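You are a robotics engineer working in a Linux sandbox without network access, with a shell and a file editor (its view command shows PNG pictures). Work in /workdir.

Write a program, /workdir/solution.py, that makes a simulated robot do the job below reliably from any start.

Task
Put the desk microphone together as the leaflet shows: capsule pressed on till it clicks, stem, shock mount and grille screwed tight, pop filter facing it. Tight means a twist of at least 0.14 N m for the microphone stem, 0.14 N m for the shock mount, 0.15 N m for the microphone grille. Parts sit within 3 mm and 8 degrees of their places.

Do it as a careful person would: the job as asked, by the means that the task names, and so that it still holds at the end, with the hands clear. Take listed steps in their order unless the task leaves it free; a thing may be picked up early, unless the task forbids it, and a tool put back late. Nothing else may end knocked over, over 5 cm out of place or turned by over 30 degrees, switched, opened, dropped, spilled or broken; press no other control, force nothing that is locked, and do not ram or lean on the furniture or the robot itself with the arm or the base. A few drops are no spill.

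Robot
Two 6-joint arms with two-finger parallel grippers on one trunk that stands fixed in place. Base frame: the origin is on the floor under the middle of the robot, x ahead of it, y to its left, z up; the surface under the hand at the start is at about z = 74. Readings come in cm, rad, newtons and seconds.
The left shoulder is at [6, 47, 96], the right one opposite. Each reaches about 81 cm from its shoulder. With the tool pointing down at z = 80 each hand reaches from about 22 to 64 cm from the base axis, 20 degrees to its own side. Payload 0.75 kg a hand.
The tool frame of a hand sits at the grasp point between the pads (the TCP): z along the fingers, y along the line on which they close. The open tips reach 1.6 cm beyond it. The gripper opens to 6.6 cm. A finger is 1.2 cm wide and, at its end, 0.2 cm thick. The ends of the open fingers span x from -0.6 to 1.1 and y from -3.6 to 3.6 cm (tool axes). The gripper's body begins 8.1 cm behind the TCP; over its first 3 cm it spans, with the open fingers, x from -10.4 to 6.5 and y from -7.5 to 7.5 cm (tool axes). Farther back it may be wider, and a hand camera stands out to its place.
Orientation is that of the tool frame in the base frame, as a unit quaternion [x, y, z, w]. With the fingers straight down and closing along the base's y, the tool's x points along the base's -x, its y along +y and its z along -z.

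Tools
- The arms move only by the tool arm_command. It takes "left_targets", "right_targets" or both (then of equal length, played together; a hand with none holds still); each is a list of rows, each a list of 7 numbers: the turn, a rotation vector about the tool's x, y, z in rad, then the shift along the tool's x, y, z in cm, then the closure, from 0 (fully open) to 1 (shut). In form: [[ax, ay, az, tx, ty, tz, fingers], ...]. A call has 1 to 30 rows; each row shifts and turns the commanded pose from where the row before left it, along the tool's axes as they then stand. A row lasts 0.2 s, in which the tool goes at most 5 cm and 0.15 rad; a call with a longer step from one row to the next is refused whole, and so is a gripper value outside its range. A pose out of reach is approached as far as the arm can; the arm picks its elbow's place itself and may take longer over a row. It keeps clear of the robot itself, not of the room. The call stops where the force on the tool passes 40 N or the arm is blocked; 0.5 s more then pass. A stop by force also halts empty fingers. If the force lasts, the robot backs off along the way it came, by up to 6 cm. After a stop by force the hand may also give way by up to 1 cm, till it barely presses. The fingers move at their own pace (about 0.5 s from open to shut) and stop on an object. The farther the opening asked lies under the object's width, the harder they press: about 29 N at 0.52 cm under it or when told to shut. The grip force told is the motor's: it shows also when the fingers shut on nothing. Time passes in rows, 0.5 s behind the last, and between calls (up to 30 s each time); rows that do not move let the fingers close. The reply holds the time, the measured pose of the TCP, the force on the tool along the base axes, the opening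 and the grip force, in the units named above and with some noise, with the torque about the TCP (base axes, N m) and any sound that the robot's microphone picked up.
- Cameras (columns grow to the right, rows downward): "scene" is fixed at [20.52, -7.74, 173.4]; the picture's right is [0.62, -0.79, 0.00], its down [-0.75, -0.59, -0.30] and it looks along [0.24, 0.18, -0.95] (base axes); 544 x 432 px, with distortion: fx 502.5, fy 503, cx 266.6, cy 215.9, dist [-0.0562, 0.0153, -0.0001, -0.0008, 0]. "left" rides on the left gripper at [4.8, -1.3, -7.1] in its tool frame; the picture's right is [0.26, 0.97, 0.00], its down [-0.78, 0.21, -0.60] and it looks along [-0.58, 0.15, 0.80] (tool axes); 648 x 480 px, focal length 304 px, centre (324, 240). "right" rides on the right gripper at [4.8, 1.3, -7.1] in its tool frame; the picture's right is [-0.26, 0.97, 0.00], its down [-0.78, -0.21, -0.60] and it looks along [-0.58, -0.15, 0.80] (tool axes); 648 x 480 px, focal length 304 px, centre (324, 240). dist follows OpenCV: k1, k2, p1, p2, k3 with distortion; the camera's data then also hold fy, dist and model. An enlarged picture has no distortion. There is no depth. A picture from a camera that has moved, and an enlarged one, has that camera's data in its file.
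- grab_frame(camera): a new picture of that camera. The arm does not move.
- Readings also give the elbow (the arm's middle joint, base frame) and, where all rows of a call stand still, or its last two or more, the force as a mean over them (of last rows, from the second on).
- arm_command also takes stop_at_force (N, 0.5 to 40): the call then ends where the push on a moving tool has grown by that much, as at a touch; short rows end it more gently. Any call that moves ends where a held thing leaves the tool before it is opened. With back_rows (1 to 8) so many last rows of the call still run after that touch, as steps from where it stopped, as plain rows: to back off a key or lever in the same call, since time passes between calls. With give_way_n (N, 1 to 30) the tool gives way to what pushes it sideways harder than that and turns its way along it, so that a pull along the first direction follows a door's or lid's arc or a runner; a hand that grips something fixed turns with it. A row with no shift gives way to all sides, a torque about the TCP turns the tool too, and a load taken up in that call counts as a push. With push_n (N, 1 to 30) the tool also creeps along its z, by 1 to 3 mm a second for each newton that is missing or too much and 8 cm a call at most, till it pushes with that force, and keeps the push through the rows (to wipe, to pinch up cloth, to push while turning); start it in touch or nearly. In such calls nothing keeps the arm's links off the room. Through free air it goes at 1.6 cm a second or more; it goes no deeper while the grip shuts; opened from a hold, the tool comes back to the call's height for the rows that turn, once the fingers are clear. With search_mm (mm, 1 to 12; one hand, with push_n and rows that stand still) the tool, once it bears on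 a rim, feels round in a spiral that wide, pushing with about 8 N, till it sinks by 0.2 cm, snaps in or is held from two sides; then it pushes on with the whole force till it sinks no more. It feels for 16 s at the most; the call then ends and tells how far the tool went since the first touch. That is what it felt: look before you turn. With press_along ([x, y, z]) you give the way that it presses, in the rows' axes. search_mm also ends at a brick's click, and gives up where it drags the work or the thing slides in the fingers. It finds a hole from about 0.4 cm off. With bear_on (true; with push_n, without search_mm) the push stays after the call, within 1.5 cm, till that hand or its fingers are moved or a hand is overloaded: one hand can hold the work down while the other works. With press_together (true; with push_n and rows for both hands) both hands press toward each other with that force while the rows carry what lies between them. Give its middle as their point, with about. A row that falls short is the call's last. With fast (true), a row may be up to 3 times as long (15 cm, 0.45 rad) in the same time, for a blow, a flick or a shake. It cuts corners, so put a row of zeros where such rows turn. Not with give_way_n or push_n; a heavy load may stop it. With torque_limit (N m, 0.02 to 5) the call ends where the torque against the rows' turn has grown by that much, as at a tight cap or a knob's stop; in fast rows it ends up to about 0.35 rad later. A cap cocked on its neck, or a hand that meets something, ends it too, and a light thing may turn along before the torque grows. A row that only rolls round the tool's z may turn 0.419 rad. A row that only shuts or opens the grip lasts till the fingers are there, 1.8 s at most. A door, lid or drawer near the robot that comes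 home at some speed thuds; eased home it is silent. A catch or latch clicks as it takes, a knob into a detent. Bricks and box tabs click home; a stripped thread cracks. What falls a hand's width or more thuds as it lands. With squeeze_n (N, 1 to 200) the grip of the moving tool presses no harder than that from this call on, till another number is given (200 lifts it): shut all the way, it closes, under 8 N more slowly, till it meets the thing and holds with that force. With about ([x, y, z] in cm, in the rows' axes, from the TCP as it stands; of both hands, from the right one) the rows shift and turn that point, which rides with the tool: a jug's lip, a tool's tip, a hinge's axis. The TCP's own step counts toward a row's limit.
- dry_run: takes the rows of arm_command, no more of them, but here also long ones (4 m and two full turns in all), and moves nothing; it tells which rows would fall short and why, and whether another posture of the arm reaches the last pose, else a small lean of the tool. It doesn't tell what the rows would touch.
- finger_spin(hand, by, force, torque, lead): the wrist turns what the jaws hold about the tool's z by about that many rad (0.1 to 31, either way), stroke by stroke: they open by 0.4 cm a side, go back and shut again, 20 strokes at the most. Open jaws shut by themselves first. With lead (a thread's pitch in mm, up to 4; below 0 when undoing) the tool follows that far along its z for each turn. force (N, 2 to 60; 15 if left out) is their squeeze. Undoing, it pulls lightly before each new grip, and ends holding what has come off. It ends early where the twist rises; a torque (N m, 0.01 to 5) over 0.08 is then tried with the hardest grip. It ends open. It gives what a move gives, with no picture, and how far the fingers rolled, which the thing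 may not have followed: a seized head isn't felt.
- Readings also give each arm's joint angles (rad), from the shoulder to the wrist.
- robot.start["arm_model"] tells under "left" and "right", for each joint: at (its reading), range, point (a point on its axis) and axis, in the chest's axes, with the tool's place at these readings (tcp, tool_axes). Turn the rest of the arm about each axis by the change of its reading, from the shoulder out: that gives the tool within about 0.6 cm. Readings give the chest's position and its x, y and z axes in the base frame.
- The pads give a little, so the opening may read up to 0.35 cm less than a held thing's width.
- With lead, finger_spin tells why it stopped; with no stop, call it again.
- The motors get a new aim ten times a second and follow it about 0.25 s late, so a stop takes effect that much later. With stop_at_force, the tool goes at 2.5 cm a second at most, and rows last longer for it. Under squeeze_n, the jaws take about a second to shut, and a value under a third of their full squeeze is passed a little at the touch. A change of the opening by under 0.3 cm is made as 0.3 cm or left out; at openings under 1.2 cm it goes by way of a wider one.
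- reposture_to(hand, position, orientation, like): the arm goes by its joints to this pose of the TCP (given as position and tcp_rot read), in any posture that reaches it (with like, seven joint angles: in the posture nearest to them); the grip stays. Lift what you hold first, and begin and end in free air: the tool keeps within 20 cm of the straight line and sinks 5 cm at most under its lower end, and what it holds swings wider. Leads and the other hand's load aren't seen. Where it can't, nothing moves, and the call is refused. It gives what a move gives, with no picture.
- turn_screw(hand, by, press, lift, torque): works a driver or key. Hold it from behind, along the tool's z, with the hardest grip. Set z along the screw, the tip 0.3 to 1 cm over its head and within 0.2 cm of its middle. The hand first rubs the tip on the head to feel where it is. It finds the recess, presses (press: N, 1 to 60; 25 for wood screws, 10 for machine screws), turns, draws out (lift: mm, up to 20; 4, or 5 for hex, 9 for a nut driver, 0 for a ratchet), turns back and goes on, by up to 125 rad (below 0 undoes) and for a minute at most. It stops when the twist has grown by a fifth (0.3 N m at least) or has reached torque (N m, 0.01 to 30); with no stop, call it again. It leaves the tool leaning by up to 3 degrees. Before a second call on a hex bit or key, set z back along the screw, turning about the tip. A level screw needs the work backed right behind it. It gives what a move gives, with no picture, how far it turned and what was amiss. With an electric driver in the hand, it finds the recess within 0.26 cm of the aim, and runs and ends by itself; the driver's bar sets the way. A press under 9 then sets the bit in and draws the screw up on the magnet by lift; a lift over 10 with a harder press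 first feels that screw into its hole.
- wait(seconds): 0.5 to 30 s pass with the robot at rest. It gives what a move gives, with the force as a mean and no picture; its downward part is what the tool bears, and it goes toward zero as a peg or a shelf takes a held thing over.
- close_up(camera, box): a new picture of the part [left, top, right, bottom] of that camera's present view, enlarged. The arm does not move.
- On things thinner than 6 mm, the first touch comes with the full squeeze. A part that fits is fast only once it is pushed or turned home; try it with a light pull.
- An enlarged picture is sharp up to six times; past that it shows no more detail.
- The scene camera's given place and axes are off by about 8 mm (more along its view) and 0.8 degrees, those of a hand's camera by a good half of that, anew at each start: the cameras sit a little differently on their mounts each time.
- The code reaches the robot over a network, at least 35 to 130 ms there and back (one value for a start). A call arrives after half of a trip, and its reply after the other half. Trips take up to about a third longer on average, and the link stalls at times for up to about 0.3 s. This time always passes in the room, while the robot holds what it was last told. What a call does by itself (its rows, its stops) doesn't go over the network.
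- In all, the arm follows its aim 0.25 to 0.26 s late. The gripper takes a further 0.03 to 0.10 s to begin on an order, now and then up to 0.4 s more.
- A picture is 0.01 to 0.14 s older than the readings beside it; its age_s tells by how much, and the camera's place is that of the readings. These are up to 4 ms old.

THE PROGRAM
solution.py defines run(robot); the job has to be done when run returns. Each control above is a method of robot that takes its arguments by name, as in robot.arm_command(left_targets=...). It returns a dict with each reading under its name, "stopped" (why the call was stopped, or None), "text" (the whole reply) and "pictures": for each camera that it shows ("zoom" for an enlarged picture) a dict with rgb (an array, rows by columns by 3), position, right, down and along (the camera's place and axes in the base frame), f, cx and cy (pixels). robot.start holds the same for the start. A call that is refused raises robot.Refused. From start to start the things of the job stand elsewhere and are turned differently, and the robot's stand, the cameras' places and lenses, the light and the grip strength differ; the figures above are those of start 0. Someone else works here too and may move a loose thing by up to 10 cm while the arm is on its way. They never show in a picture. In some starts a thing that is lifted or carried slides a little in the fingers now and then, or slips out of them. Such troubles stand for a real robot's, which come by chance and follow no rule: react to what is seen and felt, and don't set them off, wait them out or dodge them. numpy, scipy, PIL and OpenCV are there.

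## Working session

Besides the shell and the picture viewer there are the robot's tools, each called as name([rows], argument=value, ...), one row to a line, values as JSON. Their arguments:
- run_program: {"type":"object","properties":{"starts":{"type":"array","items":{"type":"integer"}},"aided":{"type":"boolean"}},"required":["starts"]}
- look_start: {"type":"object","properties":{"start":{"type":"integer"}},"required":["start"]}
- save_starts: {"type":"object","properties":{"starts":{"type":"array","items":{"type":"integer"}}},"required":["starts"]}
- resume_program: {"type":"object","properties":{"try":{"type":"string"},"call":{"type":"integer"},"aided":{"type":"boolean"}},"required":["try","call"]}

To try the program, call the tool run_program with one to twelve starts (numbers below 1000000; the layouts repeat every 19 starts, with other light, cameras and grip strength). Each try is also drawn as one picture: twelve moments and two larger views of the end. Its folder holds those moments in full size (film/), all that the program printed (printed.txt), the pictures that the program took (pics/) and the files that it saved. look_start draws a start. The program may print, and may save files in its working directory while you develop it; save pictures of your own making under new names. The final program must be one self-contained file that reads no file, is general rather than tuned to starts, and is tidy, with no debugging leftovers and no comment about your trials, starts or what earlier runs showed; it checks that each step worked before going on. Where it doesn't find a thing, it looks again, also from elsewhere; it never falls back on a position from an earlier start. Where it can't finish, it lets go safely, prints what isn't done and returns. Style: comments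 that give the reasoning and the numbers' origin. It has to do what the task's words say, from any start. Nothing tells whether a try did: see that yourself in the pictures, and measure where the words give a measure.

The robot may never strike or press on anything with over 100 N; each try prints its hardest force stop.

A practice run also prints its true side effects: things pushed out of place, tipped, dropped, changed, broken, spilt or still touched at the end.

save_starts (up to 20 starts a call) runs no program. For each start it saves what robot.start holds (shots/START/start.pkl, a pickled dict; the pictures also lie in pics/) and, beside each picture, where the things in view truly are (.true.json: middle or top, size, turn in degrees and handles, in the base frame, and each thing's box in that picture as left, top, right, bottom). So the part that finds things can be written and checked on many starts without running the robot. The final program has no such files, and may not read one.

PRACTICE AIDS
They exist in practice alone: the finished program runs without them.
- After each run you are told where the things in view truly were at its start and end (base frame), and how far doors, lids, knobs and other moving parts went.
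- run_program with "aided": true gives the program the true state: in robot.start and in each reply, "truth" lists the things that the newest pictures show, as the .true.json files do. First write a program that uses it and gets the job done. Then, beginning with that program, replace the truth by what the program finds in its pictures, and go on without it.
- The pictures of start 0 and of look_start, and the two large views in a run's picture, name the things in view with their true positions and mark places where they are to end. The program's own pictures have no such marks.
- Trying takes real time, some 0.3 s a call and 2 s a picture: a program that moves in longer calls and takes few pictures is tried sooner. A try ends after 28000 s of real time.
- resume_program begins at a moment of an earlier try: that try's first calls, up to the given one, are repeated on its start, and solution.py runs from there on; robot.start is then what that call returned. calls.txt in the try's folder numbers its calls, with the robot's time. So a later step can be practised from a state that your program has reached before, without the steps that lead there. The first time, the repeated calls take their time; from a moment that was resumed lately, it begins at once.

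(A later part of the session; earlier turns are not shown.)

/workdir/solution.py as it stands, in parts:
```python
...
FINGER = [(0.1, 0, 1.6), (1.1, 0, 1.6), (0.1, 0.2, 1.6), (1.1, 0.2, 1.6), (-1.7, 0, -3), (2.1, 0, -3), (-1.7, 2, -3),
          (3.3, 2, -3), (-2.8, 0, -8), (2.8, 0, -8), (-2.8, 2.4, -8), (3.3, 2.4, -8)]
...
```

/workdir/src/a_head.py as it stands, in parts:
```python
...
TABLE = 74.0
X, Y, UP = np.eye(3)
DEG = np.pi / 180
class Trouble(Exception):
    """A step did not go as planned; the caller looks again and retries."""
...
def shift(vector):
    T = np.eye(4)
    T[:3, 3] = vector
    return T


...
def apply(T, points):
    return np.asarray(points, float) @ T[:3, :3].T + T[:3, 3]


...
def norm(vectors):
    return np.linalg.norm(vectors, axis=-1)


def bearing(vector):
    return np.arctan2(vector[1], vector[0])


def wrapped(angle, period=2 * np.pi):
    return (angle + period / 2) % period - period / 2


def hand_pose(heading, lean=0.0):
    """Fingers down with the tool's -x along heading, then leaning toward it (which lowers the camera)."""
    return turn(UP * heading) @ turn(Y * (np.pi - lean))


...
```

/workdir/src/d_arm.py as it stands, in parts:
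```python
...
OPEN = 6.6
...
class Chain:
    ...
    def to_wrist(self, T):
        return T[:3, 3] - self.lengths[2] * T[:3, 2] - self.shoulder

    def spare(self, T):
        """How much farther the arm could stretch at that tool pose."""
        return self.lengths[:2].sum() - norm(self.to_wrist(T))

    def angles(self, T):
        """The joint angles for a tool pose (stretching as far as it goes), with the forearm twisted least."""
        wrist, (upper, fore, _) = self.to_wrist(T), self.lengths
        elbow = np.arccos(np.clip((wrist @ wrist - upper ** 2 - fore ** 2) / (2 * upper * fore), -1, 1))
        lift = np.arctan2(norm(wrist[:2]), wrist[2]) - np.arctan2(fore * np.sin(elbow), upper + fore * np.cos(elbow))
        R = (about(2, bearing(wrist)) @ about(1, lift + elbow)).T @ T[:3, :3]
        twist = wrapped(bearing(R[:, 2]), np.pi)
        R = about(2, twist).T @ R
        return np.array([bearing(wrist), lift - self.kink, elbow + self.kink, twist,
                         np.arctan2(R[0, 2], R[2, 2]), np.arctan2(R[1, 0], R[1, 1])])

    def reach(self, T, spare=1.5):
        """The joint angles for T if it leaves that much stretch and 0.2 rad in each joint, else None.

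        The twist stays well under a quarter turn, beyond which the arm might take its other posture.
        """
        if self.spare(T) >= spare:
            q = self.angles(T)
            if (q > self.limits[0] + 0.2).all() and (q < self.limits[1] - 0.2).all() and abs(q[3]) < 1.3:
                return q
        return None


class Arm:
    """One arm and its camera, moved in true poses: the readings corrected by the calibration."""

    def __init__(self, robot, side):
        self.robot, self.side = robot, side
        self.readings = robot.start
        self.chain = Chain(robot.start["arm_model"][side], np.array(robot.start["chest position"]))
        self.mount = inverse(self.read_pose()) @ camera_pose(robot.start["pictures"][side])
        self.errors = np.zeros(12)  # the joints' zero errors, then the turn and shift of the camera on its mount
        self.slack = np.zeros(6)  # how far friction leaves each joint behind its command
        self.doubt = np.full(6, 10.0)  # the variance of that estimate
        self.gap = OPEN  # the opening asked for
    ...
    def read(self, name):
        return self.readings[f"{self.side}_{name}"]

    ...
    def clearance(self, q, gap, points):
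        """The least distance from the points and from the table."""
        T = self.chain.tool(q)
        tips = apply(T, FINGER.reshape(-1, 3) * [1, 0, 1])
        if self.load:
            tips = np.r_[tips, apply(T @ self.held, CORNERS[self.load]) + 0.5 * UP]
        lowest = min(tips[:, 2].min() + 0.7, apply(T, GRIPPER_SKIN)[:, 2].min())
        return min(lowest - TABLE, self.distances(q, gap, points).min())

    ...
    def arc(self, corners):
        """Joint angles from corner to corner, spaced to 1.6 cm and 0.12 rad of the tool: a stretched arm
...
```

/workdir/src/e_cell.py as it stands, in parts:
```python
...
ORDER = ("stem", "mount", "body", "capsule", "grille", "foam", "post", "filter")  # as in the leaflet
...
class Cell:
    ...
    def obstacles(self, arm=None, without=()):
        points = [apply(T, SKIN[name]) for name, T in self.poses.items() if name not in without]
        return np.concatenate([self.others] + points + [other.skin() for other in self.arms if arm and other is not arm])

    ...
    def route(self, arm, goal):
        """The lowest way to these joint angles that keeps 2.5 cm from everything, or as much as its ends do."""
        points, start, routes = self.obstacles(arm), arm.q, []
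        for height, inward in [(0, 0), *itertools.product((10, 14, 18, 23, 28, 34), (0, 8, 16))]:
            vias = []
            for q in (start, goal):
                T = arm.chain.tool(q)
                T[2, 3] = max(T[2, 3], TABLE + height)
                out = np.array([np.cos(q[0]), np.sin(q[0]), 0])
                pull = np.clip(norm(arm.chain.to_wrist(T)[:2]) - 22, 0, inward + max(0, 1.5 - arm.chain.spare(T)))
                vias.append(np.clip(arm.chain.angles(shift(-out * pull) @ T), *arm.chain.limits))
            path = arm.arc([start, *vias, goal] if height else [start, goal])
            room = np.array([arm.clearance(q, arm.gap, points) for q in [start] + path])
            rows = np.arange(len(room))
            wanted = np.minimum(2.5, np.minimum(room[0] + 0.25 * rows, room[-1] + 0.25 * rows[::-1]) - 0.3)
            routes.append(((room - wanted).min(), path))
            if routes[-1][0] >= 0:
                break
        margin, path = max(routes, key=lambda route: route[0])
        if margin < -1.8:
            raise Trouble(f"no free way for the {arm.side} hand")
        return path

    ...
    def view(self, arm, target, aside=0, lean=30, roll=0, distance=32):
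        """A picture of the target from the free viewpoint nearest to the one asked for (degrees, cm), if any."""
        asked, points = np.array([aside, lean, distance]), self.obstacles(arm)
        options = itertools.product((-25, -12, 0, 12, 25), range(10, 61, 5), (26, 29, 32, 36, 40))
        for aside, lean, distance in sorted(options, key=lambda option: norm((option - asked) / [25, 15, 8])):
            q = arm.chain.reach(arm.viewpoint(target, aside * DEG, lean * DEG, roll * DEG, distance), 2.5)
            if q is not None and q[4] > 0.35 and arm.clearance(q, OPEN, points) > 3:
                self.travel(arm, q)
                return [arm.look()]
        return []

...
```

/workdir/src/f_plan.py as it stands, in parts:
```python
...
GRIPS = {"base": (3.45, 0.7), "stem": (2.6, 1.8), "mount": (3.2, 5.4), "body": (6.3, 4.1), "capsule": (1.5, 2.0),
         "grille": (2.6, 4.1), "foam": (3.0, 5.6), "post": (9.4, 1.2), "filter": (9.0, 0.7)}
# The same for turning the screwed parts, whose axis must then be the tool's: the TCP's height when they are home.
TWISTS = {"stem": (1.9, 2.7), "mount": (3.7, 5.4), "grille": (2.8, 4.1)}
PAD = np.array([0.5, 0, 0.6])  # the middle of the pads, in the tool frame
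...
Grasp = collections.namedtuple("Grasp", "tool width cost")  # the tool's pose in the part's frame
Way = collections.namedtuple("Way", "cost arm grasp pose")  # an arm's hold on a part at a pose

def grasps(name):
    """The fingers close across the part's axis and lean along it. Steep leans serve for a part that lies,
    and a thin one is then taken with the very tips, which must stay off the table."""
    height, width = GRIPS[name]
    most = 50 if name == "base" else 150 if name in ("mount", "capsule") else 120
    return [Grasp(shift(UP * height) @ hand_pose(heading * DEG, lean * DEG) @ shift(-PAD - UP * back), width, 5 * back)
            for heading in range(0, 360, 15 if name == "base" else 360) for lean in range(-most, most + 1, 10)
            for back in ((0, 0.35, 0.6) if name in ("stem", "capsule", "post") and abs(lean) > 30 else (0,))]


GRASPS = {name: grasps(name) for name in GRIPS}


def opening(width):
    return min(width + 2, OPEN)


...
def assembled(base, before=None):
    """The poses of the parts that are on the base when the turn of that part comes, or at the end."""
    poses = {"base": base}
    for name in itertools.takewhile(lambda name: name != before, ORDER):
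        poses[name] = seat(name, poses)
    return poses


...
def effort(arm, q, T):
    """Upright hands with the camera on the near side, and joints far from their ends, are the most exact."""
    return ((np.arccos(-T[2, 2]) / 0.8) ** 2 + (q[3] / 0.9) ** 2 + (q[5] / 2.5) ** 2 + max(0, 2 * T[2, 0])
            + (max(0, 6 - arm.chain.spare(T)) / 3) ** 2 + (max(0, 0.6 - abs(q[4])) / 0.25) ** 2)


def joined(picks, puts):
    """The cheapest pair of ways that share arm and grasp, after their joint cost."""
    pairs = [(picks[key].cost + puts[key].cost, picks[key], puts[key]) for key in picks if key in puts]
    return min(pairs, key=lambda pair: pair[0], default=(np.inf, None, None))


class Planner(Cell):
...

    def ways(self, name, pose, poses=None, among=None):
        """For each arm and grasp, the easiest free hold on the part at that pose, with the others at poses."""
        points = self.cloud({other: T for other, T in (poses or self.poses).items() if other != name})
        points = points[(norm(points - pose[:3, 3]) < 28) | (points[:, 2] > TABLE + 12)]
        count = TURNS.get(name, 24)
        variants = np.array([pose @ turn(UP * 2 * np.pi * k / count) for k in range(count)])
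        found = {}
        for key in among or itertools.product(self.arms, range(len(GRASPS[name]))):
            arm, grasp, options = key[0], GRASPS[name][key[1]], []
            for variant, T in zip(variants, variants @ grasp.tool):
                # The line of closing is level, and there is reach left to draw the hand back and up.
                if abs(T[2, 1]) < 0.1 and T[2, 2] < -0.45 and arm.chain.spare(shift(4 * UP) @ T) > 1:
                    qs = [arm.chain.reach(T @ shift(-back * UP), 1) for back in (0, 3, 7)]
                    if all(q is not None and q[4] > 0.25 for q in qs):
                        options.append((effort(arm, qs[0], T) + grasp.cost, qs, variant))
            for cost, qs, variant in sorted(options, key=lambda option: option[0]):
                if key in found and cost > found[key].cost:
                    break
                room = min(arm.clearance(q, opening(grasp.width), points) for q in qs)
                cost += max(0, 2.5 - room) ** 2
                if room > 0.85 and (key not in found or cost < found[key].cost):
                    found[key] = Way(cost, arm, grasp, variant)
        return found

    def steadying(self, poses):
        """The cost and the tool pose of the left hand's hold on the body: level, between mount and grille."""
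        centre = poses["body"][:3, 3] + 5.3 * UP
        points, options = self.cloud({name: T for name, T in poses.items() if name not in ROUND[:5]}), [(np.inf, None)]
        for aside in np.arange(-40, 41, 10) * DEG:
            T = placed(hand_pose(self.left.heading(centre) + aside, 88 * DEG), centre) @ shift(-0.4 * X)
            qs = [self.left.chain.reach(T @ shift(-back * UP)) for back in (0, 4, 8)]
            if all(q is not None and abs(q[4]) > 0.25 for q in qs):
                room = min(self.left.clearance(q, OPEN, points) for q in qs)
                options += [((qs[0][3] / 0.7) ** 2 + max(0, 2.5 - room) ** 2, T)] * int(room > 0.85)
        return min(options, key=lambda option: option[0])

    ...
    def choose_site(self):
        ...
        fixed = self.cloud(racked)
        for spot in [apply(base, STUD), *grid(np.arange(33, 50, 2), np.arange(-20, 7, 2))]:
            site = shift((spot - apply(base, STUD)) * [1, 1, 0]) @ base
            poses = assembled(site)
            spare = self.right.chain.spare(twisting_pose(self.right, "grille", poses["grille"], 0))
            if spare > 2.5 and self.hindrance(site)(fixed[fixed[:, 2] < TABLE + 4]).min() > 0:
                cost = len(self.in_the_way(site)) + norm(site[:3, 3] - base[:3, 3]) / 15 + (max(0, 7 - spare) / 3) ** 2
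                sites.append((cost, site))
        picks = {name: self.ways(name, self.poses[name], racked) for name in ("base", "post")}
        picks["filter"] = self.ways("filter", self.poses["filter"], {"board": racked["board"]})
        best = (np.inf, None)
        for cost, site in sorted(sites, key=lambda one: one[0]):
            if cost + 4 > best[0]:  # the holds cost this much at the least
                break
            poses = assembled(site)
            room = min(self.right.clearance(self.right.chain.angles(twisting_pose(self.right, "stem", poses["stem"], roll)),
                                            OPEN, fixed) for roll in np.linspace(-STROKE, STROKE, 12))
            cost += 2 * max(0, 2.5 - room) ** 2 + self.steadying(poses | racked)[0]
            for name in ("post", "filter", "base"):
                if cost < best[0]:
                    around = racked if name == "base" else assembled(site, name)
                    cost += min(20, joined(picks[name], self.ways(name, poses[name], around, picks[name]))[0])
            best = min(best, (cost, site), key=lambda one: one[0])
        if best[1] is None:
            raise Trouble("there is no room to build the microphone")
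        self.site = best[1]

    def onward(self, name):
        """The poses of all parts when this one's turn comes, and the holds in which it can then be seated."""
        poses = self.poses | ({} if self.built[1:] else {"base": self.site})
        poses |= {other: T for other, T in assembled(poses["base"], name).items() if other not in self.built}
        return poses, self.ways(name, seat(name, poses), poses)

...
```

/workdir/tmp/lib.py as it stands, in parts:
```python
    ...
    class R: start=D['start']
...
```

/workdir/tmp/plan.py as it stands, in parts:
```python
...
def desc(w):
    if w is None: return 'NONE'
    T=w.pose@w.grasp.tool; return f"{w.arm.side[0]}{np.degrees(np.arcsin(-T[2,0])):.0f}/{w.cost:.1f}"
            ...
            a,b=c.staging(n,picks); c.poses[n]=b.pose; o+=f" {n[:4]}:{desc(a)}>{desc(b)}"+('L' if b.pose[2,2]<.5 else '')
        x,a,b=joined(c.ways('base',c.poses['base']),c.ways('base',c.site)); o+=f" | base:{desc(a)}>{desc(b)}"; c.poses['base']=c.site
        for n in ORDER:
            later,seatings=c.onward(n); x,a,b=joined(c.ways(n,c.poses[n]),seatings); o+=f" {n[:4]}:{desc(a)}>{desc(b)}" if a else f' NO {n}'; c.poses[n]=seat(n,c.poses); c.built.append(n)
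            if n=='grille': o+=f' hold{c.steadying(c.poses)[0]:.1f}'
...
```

```bash
cd /workdir; export OMP_NUM_THREADS=1 OPENBLAS_NUM_THREADS=1
python3 - <<'E'
s=open('src/d_arm.py').read()
s=s.replace('''        """The joint angles for a tool pose (stretching as far as it goes), with the forearm twisted least."""''','''        """The joint angles for a tool pose (stretching as far as it goes), with the wrist bent as at the start."""''')
s=s.replace("twist = wrapped(bearing(R[:, 2]), np.pi)","twist = bearing(R[:, 2])")
a=s.index('    def reach(self'); b=s.index('class Arm')
s=s[:a]+'''    def reach(self, T, spare=1.5):
        """The joint angles for T if it leaves that much stretch and 0.2 rad in each joint, else None.

        The wrist stays bent: near straight, small turns of the tool take wild swings of twist and roll.
        """
        if self.spare(T) >= spare:
            q = self.angles(T)
            if (q > self.limits[0] + 0.2).all() and (q < self.limits[1] - 0.2).all() and q[4] > 0.25:
                return q
        return None

    def within(self, T, spare=1.0):
        """The pose, drawn level toward the shoulder as far as it takes to leave that much stretch."""
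        wrist = self.to_wrist(T)
        most = np.sqrt(max((self.lengths[:2].sum() - spare) ** 2 - wrist[2] ** 2, 0))
        return shift(wrist * [1, 1, 0] * min(0, most / norm(wrist[:2]) - 1)) @ T

    def backed(self, T, distance):
        """The pose from which the hand comes in to T."""
        return self.within(T @ shift(-distance * UP), min(1, self.spare(T)))


'''+s[b:]
s=s.replace("        tips = apply(T, FINGER.reshape(-1, 3) * [1, 0, 1])\n","        finger = FINGER.reshape(-1, 3) + Y * gap / 2\n        tips = apply(T, np.r_[finger, finger * [1, -1, 1]])\n")
open('src/d_arm.py','w').write(s)

s=open('src/e_cell.py').read()
a=s.index('            vias = []'); b=s.index('            path = arm.arc([start, *vias')
s=s[:a]+'''            vias = []
            for q in (start, goal):
                T = arm.chain.tool(q)
                T[2, 3] = max(T[2, 3], TABLE + height)
                via = arm.chain.angles(arm.chain.within(T, 0.5 + inward))
                vias.append(via if via[4] > 0.25 and abs(via - q)[3:].max() < 0.8 else np.r_[via[:3], q[3:]])
'''+s[b:]
s=s.replace("(10, 14, 18, 23, 28, 34), (0, 8, 16))","(10, 14, 18, 23, 28, 34), (0, 8, 18))")
s=s.replace("if q is not None and q[4] > 0.35 and arm","if q is not None and abs(q[3]) < 1.3 and arm")
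open('src/e_cell.py','w').write(s)

s=open('src/f_plan.py').read()
a=s.index('def grasps'); b=s.index('GRASPS =')
s=s[:a]+'''def grasps(name):
    """The fingers close across the part's axis and lean along it. Steep leans serve for a part that lies;
    a thin one is then taken with the very tips, which must stay off the table, and the stem also by its knob."""
    headings = range(0, {"base": 360, "post": 90}.get(name, 1), 15)
    most = 50 if name == "base" else 150 if name in ("mount", "capsule") else 120
    found = []
    for heading, lean in itertools.product(headings, range(-most, most + 1, 10)):
        backs = (0, 0.35, 0.6) if name in ("stem", "capsule", "post") and abs(lean) > 30 else (0,)
        for (height, width), back in itertools.product([GRIPS[name]] + [KNOB] * (name == "stem" and lean > 60), backs):
            tool = shift(UP * height) @ hand_pose(heading * DEG, lean * DEG) @ shift(-PAD - UP * back)
            found.append(Grasp(tool, width, 5 * back + (heading > 0 and name == "post") / 2))
    return found


'''+s[b:]
s=s.replace('''# The same for turning''','''KNOB = (0.7, 2.7)
# The same for turning''')
s=s.replace("(q[3] / 0.9) ** 2","(q[3] / 1.2) ** 2").replace("abs(q[4])) / 0.25","q[4]) / 0.25")
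a=s.index('            for variant, T in zip(variants'); b=s.index('            for cost, qs, variant in')
s=s[:a]+'''            tools = variants @ grasp.tool
            # The hand points down, and closes level or, on a round part that lies, nearly so.
            for k in np.flatnonzero((tools[:, 2, 2] < -0.45) & (abs(tools[:, 2, 1]) < (0.55 if name in ROUND else 0.1))):
                if arm.chain.spare(shift(2.5 * UP) @ tools[k]) > 0.4 and (q := arm.chain.reach(tools[k], 0.4)) is not None:
                    options.append((effort(arm, q, tools[k]) + grasp.cost + 5 * abs(tools[k, 2, 1]), k))
'''+s[b:]
a=s.index('            for cost, qs, variant in'); b=s.index('        return found\n\n    def steadying')
s=s[:a]+'''            for cost, k in sorted(options):
                if key in found and cost > found[key].cost:
                    break
                room = self.room(arm, tools[k], opening(grasp.width), points)
                cost += max(0, 2.5 - room) ** 2
                if room > 0.8 and (key not in found or cost < found[key].cost):
                    found[key] = Way(cost, arm, grasp, variants[k])
'''+s[b:]
s=s.replace('''    def ways(self''','''    def room(self, arm, T, gap, points):
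        """The least clearance of the hand as it comes in to T."""
        least = np.inf
        for back in (0, 3, 7):
            q = arm.chain.reach(arm.chain.backed(T, back), 0.3)
            least = min(least, 0 if q is None else arm.clearance(q, gap, points))
            if least < 0.8:
                break
        return least

    def ways(self''')
a=s.index('            qs = [self.left.chain.reach'); b=s.index('        return min(options, key=lambda option: option[0])')
s=s[:a]+'''            room = self.room(self.left, T, OPEN, points)
            if room > 0.8:
                options.append((effort(self.left, self.left.chain.angles(T), T) / 10 + max(0, 2.5 - room) ** 2, T))
'''+s[b:]
s=s.replace('''        picks = {name: self.ways(name, self.poses[name], racked) for name in ("base", "post")}
        picks["filter"] = self.ways("filter", self.poses["filter"], {"board": racked["board"]})
''','''        picks = {"post": self.ways("post", racked["post"], racked),
                 "filter": self.ways("filter", racked["filter"], {"board": racked["board"]})}
''')
s=s.replace('''            for name in ("post", "filter", "base"):
                if cost < best[0]:
                    around = racked if name == "base" else assembled(site, name)
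                    cost += min(20, joined(picks[name], self.ways(name, poses[name], around, picks[name]))[0])
''','''            for name in picks:
                if cost < best[0] and picks[name]:
                    puts = self.ways(name, poses[name], assembled(site, name), picks[name])
                    cost += min(20, joined(picks[name], puts)[0] - min(way.cost for way in picks[name].values()))
''').replace("if cost + 4 > best[0]:","if cost + 2 > best[0]:")
s=s.replace('''    def onward(self''','''    def leg(self):
        """A hold on the stud and how far it can slide the base toward the site, the farther the better."""
        base = self.poses["base"]
        way, points = (self.site[:3, 3] - base[:3, 3]) * [1, 1, 0], self.obstacles(without=["base"])
        steps, best = np.linspace(0, way, int(norm(way) / 2) + 2), (np.inf, None, None)
        for pick in self.ways("base", base).values():
            worst = pick.cost
            for k, step in enumerate(steps[1:], 1):
                T = shift(step) @ base @ pick.grasp.tool
                room = self.room(pick.arm, T, opening(pick.grasp.width), points)
                if room < 1:
                    break
                worst = max(worst, effort(pick.arm, pick.arm.chain.angles(T), T) + max(0, 2.5 - room) ** 2)
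                best = min(best, ((worst + 3) * len(steps) / k, pick, step), key=lambda one: one[0])
        if best[1] is None:
            raise Trouble("no hand can slide the base")
        return best[1:]

    def onward(self''')
open('src/f_plan.py','w').write(s)
s=open('tmp/plan.py').read()
a=s.index("        x,a,b=joined(c.ways('base'"); b=s.index("        for n in ORDER")
s=s[:a]+'''        o+=' |'
        while norm((c.site-c.poses['base'])[:2,3])>1:
            a,step=c.leg(); o+=f" base:{desc(a)}:{norm(step):.0f}"; c.poses['base']=shift(step)@c.poses['base']
'''+s[b:]
s=s.replace('''o+=f" {n[:4]}:{desc(a)}>{desc(b)}" if a else f' NO {n}';''','''o+=(f" {n[:4]}:{desc(a)}>{desc(b)}" if x>4.5 else '') if a else f' NO {n}';''')
open('tmp/plan.py','w').write(s)
E
(python3 tmp/plan.py 0 & python3 tmp/plan.py 1; wait) 2>&1 | sort -n
```

```text
0 B[61. 11.] W[33. -2.] peg-173 2s foam:r10/0.1>r10/0.0 stem:l0/3.8>l0/3.2L stem:l50/6.7>l-50/6.1 | base:l30/0.7:4 base:l30/1.5:29 hold0.8 NO filter 80s
1 B[43. -3.] W[ 33. -10.] peg-3 14s foam:r0/0.0>r0/0.0 stem:l0/2.4>l0/1.8L stem:l50/6.8>l-50/6.0 NOPICK mount | base:r10/0.1:11 NO mount body:r-40/5.3>r-40/2.3 caps:r30/2.8>r30/2.2 hold0.7 92s
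2 B[57. -1.] W[33. -4.] peg11 9s body:r20/0.2>r20/0.6 stem:l10/2.3>l10/2.6L stem:l50/6.8>l-50/6.0 | base:r50/3.4:22 hold0.8 94s
3 B[52. -1.] W[ 33. -12.] peg16 16s gril:r0/0.0>r0/0.0 stem:r0/1.7>r0/2.0L stem:r50/6.7>r-50/5.7 | base:l30/1.3:20 hold0.7 110s
4 B[56. -5.] W[39. -8.] peg174 2s foam:l30/0.5>l30/1.4 stem:r50/7.5>r-50/5.6 | base:r30/0.6:19 hold0.7 27s
5 B[58.  2.] W[33. -8.] peg90 6s moun:l10/0.2>l10/0.0 foam:r0/0.0>r0/0.0 gril:r20/0.3>r20/0.8 caps:l10/2.0>l10/2.0 NOPICK stem | base:l-40/4.0:26 NO stem hold0.7 42s
6 B[59.  8.] W[33. -0.] peg1 1s stem:l50/7.2>l-50/5.8 | base:l30/0.8:26 hold0.8 17s
7 B[53. -9.] W[39. -8.] peg-172 2s stem:l-10/6.5>l-10/3.3L stem:l50/6.8>l-50/6.1 NOPICK grille | base:r20/0.2:16 NO grille hold0.7 85s
8 B[60.  5.] W[33. -2.] peg3 2s stem:l50/8.0>l-50/5.7 NOPICK body | base:l-50/5.1:6 base:l30/0.7:21 NO body hold0.8 18s
9 B[57.  0.] W[ 33. -10.] peg1 14s body:r10/0.0>r10/0.2 stem:r-40/6.9>r60/7.0 | TROUBLE no hand can slide the base 29s
10 B[52. 10.] W[35. -4.] peg179 13s gril:r20/0.3>r20/0.7 caps:l0/1.7>l0/1.7 stem:l0/1.8>l0/2.2L stem:l-40/6.5>l60/7.1 | base:l20/0.2:24 hold0.8 110s
11 B[ 54. -10.] W[ 33. -12.] peg1 17s foam:r0/0.0>r0/0.0 gril:r10/0.1>r10/0.3 stem:l10/2.1>l10/2.6L stem:l50/6.9>l-50/6.4 | base:r20/0.3:20 hold0.7 100s
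12 B[52. -1.] W[39. -8.] peg-103 2s foam:r10/0.1>r10/0.1 stem:l-20/3.3>l-20/3.2L stem:l-40/6.4>l60/7.5 | base:l40/1.3:16 caps:l30/2.9>l30/2.2 hold0.7 90s
18 B[51. -6.] W[ 41. -10.] peg176 2s moun:r0/0.0>r0/0.0 NOPICK stem | base:r20/0.4:13 NO stem hold0.8 16s
```

```bash
cd /workdir; ls; ls src tmp runs | head -120; wc -l src/*.py; cat src/a_head.py src/b_shapes.py
```

```text
dev
last.sh
mont.py
pics
runs
shots
solution.py
src
start0
tmp
runs:
002_start0
003_start0
004_start2
004_start8
005_start2
006_start1
006_start17
007_start0
007_start2
007_start8
008_start17
009_start1
009_start17
010_start1
011_start1
012_start1
013_start1
014_start1
015_start1
016_start1
017_start1
018_start1
019_start1
020_start1
021_start1
021_start17
021_start3
022_start1
023_start1
024_start1
025_start1
026_start1
027_start1
028_start1
029_start1
030_start1
031_start1
032_start1
033_start1
034_start1
035_start1
036_start1
037_start1
038_start1
039_start1
040_start1
041_start1
042_start1
043_start1
044_start1
045_start0
045_start18
045_start2
045_start8
046_start1
046_start10
046_start11
046_start12
046_start18
046_start2
046_start3
046_start4
046_start5
046_start6
046_start7
046_start9

src:
a_head.py
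b_shapes.py
c_vision.py
d_arm.py
e_cell.py
f_plan.py
gather.py

tmp:
a.png
b.png
bare0.png
bare1.png
bare10.png
bare11.png
bare12.png
bare18.png
bare2.png
bare3.png
bare4.png
bare5.png
bare6.png
bare7.png
bare8.png
bare9.png
cal.py
cal2.py
cal3.py
cal_006_start1.pkl
cal_006_start17.pkl
cell0.pkl
cell1.pkl
cell10.pkl
cell11.pkl
cell12.pkl
cell18.pkl
cell2.pkl
cell3.pkl
cell4.pkl
cell5.pkl
cell6.pkl
cell7.pkl
cell8.pkl
cell9.pkl
col.py
det.py
err0.pkl
err1.pkl
err10.pkl
err11.pkl
err12.pkl
   93 src/a_head.py
  148 src/b_shapes.py
  296 src/c_vision.py
  274 src/d_arm.py
  171 src/e_cell.py
  234 src/f_plan.py
   92 src/gather.py
 1308 total
"""Put the desk microphone together, in the leaflet's order.

The scene camera finds the parts. Each arm then calibrates itself on pictures of the base, because its
readings are off by degrees and the joints take a part from about 0.15 cm only. The base is slid to where
the right hand can stand upright over it. Each part is then fetched, measured in the fingers, felt onto
its seat, screwed or pressed home, and looked at again.

Units: cm, rad, N. A pose is a 4 x 4 matrix in the base frame.
"""
import collections
import copy
import itertools
import math

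import cv2
import numpy as np
from scipy.ndimage import binary_erosion, distance_transform_edt
from scipy.optimize import least_squares
from scipy.spatial import ConvexHull, KDTree
from scipy.spatial.transform import Rotation

TABLE = 74.0
X, Y, UP = np.eye(3)
DEG = np.pi / 180


class Trouble(Exception):
    """A step did not go as planned; the caller looks again and retries."""


# ---------------------------------------------------------------- poses

def shift(vector):
    T = np.eye(4)
    T[:3, 3] = vector
    return T


def turn(vector):
    T = np.eye(4)
    T[:3, :3] = cv2.Rodrigues(np.asarray(vector, float))[0]
    return T


def inverse(T):
    return np.linalg.inv(T)


def apply(T, points):
    return np.asarray(points, float) @ T[:3, :3].T + T[:3, 3]


def placed(T, position):
    """The orientation of T at another position."""
    return shift(position - T[:3, 3]) @ T


def difference(A, B):
    """Turn (about A's origin) and shift that take pose A to pose B, in base axes."""
    return np.r_[Rotation.from_matrix(B[:3, :3] @ A[:3, :3].T).as_rotvec(), B[:3, 3] - A[:3, 3]]


def nudged(T, change):
    """The reverse of difference."""
    return placed(turn(change[:3]) @ T, T[:3, 3] + change[3:])


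def aligning(a, b):
    """The least turn that takes direction a to direction b."""
    axis = np.cross(a, b)
    return turn(axis / (norm(axis) + 1e-12) * np.arctan2(norm(axis), a @ b))


def norm(vectors):
    return np.linalg.norm(vectors, axis=-1)


def bearing(vector):
    return np.arctan2(vector[1], vector[0])


def wrapped(angle, period=2 * np.pi):
    return (angle + period / 2) % period - period / 2


def hand_pose(heading, lean=0.0):
    """Fingers down with the tool's -x along heading, then leaning toward it (which lowers the camera)."""
    return turn(UP * heading) @ turn(Y * (np.pi - lean))


def grid(xs, ys):
    return np.stack(np.meshgrid(xs, ys, [0.0], indexing="ij"), -1).reshape(-1, 3)


# ---------------------------------------------------------------- shapes

class Solid:
    """A convex piece of a thing, with what is needed to draw its edges and to hide others."""

    def __init__(self, corners):
        self.corners = np.asarray(corners, float)
        self.centre = self.corners.mean(0)
        self.radius = norm(self.corners - self.centre).max()
        hull = ConvexHull(self.corners)
        planes = hull.equations
        self.planes = np.unique(planes.round(5), axis=0)
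        face, side = np.nonzero(hull.neighbors > np.arange(len(planes))[:, None])
        faces = planes[np.c_[face, hull.neighbors[face, side]]]
        ends = hull.simplices[face[:, None], (side[:, None] + [1, 2]) % 3]
        bend = (faces[:, 0, :3] * faces[:, 1, :3]).sum(1)
        real = bend < 0.99999
        self.edges, self.faces = self.corners[ends[real]], faces[real]
        self.sharp = bend[real] < 0.8  # flatter bends are facets of a round face and don't show

    def moved(self, T):
        return Solid(apply(T, self.corners))

    def distance(self, points):
        """How far outside the points lie, at the least."""
        return (points @ self.planes[:, :3].T + self.planes[:, 3]).max(-1)

    def skin(self):
        """Points all over the surface, at most 1 cm apart."""
        ticks = [np.linspace(a, b, int(b - a) + 2) for a, b in zip(self.corners.min(0), self.corners.max(0))]
        points = np.array(list(itertools.product(*ticks)))
        points = np.r_[self.corners, points[abs(self.distance(points) + 0.45) < 0.5]]
        return points[np.unique((points / 0.7).round(), axis=0, return_index=True)[1]]

    def hides(self, eye, points):
        """Which points lie behind this solid; it is shrunk a little so as not to hide its own edges."""
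        normals, offsets = self.planes[:, :3], self.planes[:, 3] + 0.02
        a, b = normals @ eye + offsets, points @ normals.T + offsets
        crossing = a / (a - b + 1e-12)
        enters = np.where((a > 0) & (b < 0), crossing, 0).max(1)
        leaves = np.where((a < 0) & (b > 0), crossing, 1).min(1)
        return ~((a > 0) & (b >= 0)).any(1) & (enters < leaves)


def lathe(profile, y=0.0):
    angles = np.arange(32) * np.pi / 16
    return Solid([(r * np.cos(a), y + r * np.sin(a), z) for r, z in profile for a in angles])


def rod(radius, low, high, y=0.0):
    return lathe([(radius, low), (radius, high)], y)


def dome(radius, low, high):
    return [(0.3 + (radius - 0.3) * np.cos(a), low + (high - low) * np.sin(a)) for a in np.linspace(0, np.pi / 2, 7)]


def slab(half_x, half_y, levels, radius=0.0, y=0.0):
    """A block with upright edges rounded to radius; each level is (inset, height)."""
    return Solid([(sx * (half_x - radius - inset + radius * np.cos(a)),
                   y + sy * (half_y - radius - inset + radius * np.sin(a)), z)
                  for inset, z in levels for a in np.linspace(0, np.pi / 2, 7) for sx in (-1, 1) for sy in (-1, 1)])


def square_peg(low, high, y=0.0):
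    return slab(0.4, 0.4, [(0, low), (0, high - 0.2), (0.1, high)], y=y)


def disc(radius, half):
    angles = np.arange(48) * np.pi / 24
    return Solid([(radius * np.cos(a), y, 6 + radius * np.sin(a)) for a in angles for y in (-half, half)])


def outline(solids, eye, spacing):
    """Points along the edges that show from eye, and the edges' directions there."""
    points, directions = [], []
    for solid in solids:
        front = solid.faces[..., :3] @ eye + solid.faces[..., 3] > 0
        edges = solid.edges[(front[:, 0] != front[:, 1]) | (solid.sharp & front.all(1))]
        spans = edges[:, 1] - edges[:, 0]
        run = np.r_[0, np.cumsum(norm(spans))]
        at = np.arange(spacing / 2, run[-1], spacing)
        k = np.searchsorted(run, at) - 1
        directions.append(spans[k] / norm(spans[k])[:, None])
        points.append(edges[k, 0] + directions[-1] * (at - run[k])[:, None])
    points, directions = np.concatenate(points), np.concatenate(directions)
    seen = ~np.any([solid.hides(eye, points) for solid in solids], 0)
    return points[seen], directions[seen]


# All sizes were fitted to the edges in hand-camera pictures. A part's origin is the middle of its underside.
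STUD = np.array([0, 1.65, 0])  # the microphone's axis on the base
PEG = np.array([0, -4.98, 0])  # the post's axis on the base
SHAPES = {
    "base": [slab(5.47, 7.13, [(0, 0.07), (0, 1.06), (0.04, 1.14), (0.12, 1.18)], 2.18),
             lathe([(1.79, 1.18), (1.39, 2.03)], STUD[1]),
             lathe([(0.33, 2.03), (0.33, 3.0), (0.26, 3.1)], STUD[1]), square_peg(1.18, 2.7, PEG[1])],
    "stem": [rod(1.35, 0.03, 1.28), rod(0.91, 1.28, 3.65), lathe([(0.35, 3.65), (0.35, 4.45), (0.28, 4.55)])],
    "mount": [rod(1.63, 0.07, 1.37), lathe([(2.45, 1.37), (2.77, 2.4), (2.77, 3.2), (2.45, 4.33)]),
              rod(2.13, 4.33, 4.335)],
    "body": [rod(2.1, 0.07, 5.49), rod(2.1, 5.49, 5.92), rod(2.1, 5.92, 7.74),
             lathe([(1.73, 7.74), (1.73, 8.18), (1.62, 8.38)]), lathe([(0.27, 8.38), (0.27, 8.87), (0.19, 9.07)])],
    "capsule": [lathe([(1.05, 0.07), (1.05, 1.54), (0.89, 1.83)]), rod(0.75, 1.83, 1.835)],
    "grille": [lathe([(2.1, 0.07)] + dome(2.1, 3.17, 4.46))],
    "foam": [lathe([(2.83, 0.07)] + dome(2.83, 3.86, 5.73))],
    "post": [slab(0.88, 0.88, [(0, 0.04), (0, 2.13)]), rod(0.58, 2.13, 9.81), rod(0.78, 9.81, 10.19), square_peg(10.19, 11.67)],
    "filter": [slab(0.87, 0.87, [(0, 0.04), (0, 2.01)]), disc(3.97, 0.39), disc(3.48, 0.395)],
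    "board": [slab(8, 3, [(0, 0.07), (0, 1.08)])],
}

# At first the post and the filter stand on the board's pegs; the three are looked for as one shape.
RACKED = {"board": np.eye(4), "post": shift([-5, 0, 1.25]), "filter": shift([3.5, 0, 1.25])}
SHAPES["rack"] = [solid.moved(T) for name, T in RACKED.items() for solid in SHAPES[name]]
CORNERS = {name: np.concatenate([solid.corners for solid in solids]) for name, solids in SHAPES.items()}
HEIGHT = {name: corners[:, 2].max() for name, corners in CORNERS.items()}
RADIUS = {name: norm(corners[:, :2]).max() for name, corners in CORNERS.items()}
SKIN = {name: np.concatenate([solid.skin() for solid in solids]) for name, solids in SHAPES.items()}
ROUND = ("stem", "mount", "body", "capsule", "grille", "foam")

# Each part's median brightness, blueness and redness (logs of ratios to the table's), and how much they
# vary. The body's polished top turns white where it mirrors the lamp; the mount's sides mirror the table.
TINTS = {"base": (-0.7, 0.39, -0.13), "rack": (-0.65, -0.05, 0.05), "stem": (-0.3, 0.23, -0.08),
         "mount": (-1.35, 0.22, -0.06), "body": (-0.1, 0.0, -0.03), "capsule": (-0.75, -0.25, 0.01),
         "grille": (-0.4, 0.25, -0.08), "foam": (-0.5, 1.28, -0.5), "post": (-0.85, 0.0, 0.02), "filter": (-1.0, 0.25, -0.08)}
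TINT_SPREAD = {name: (0.6, 0.28, 0.1) if name in ("body", "mount") else (0.35, 0.2, 0.08) for name in TINTS}

# One finger, from its pad outward (y), as four cross-sections from the tip to the gripper's body.
FINGER = np.array([[(x, y, z) for x in xs for y in (-0.08, back)] for xs, back, z in (
    ((0, 1.2), 0.2, 1.6), ((-0.55, 1.9), 0.9, -1.5), ((-1.0, 2.6), 2.0, -3.7), ((-1.8, 2.6), 2.4, -8))])
FINGERS = [(side, Solid(FINGER[k:k + 2].reshape(-1, 3) * [1, side, 1])) for side in (-1, 1) for k in range(3)]
# The lines that outline an open finger in its hand's pictures: the tip, the pad's far edge and the back.
FINGER_LINES = np.array([[(0.2, 3.23, 1.56), (0.9, 3.23, 1.56)], [(0.05, 3.23, 1.4), (-0.4, 3.23, -1.05)],
                         [(1.21, 2.95, 1.4), (1.74, 3.84, -1.05)]])
# The gripper's rail, camera and motor block, from the robot's description and from pictures of it.
GRIPPER = [Solid(list(itertools.product(*spans))) for spans in (
    ((-2.8, 2.8), (-7.5, 7.5), (-11.5, -8.1)), ((2.8, 6.8), (-3, 3), (-12, -6.8)), ((-10.4, 2.8), (-3.5, 3.5), (-15, -10.2)))]
GRIPPER_SKIN = np.concatenate([np.linspace(*solid.edges.swapaxes(0, 1), 6).reshape(-1, 3) for solid in GRIPPER])


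def middle(name, T):
    return apply(T, UP * HEIGHT[name] / 2)


def resting(name, spot, heading=0.0, tilt=0.0):
    """The part's pose on the table with its middle over spot, its axis tipped toward heading."""
    T = turn(UP * heading) @ turn(Y * tilt)
    return shift(np.r_[spot[:2] - middle(name, T)[:2], TABLE + 0.07 - apply(T, CORNERS[name])[:, 2].min()]) @ T
```

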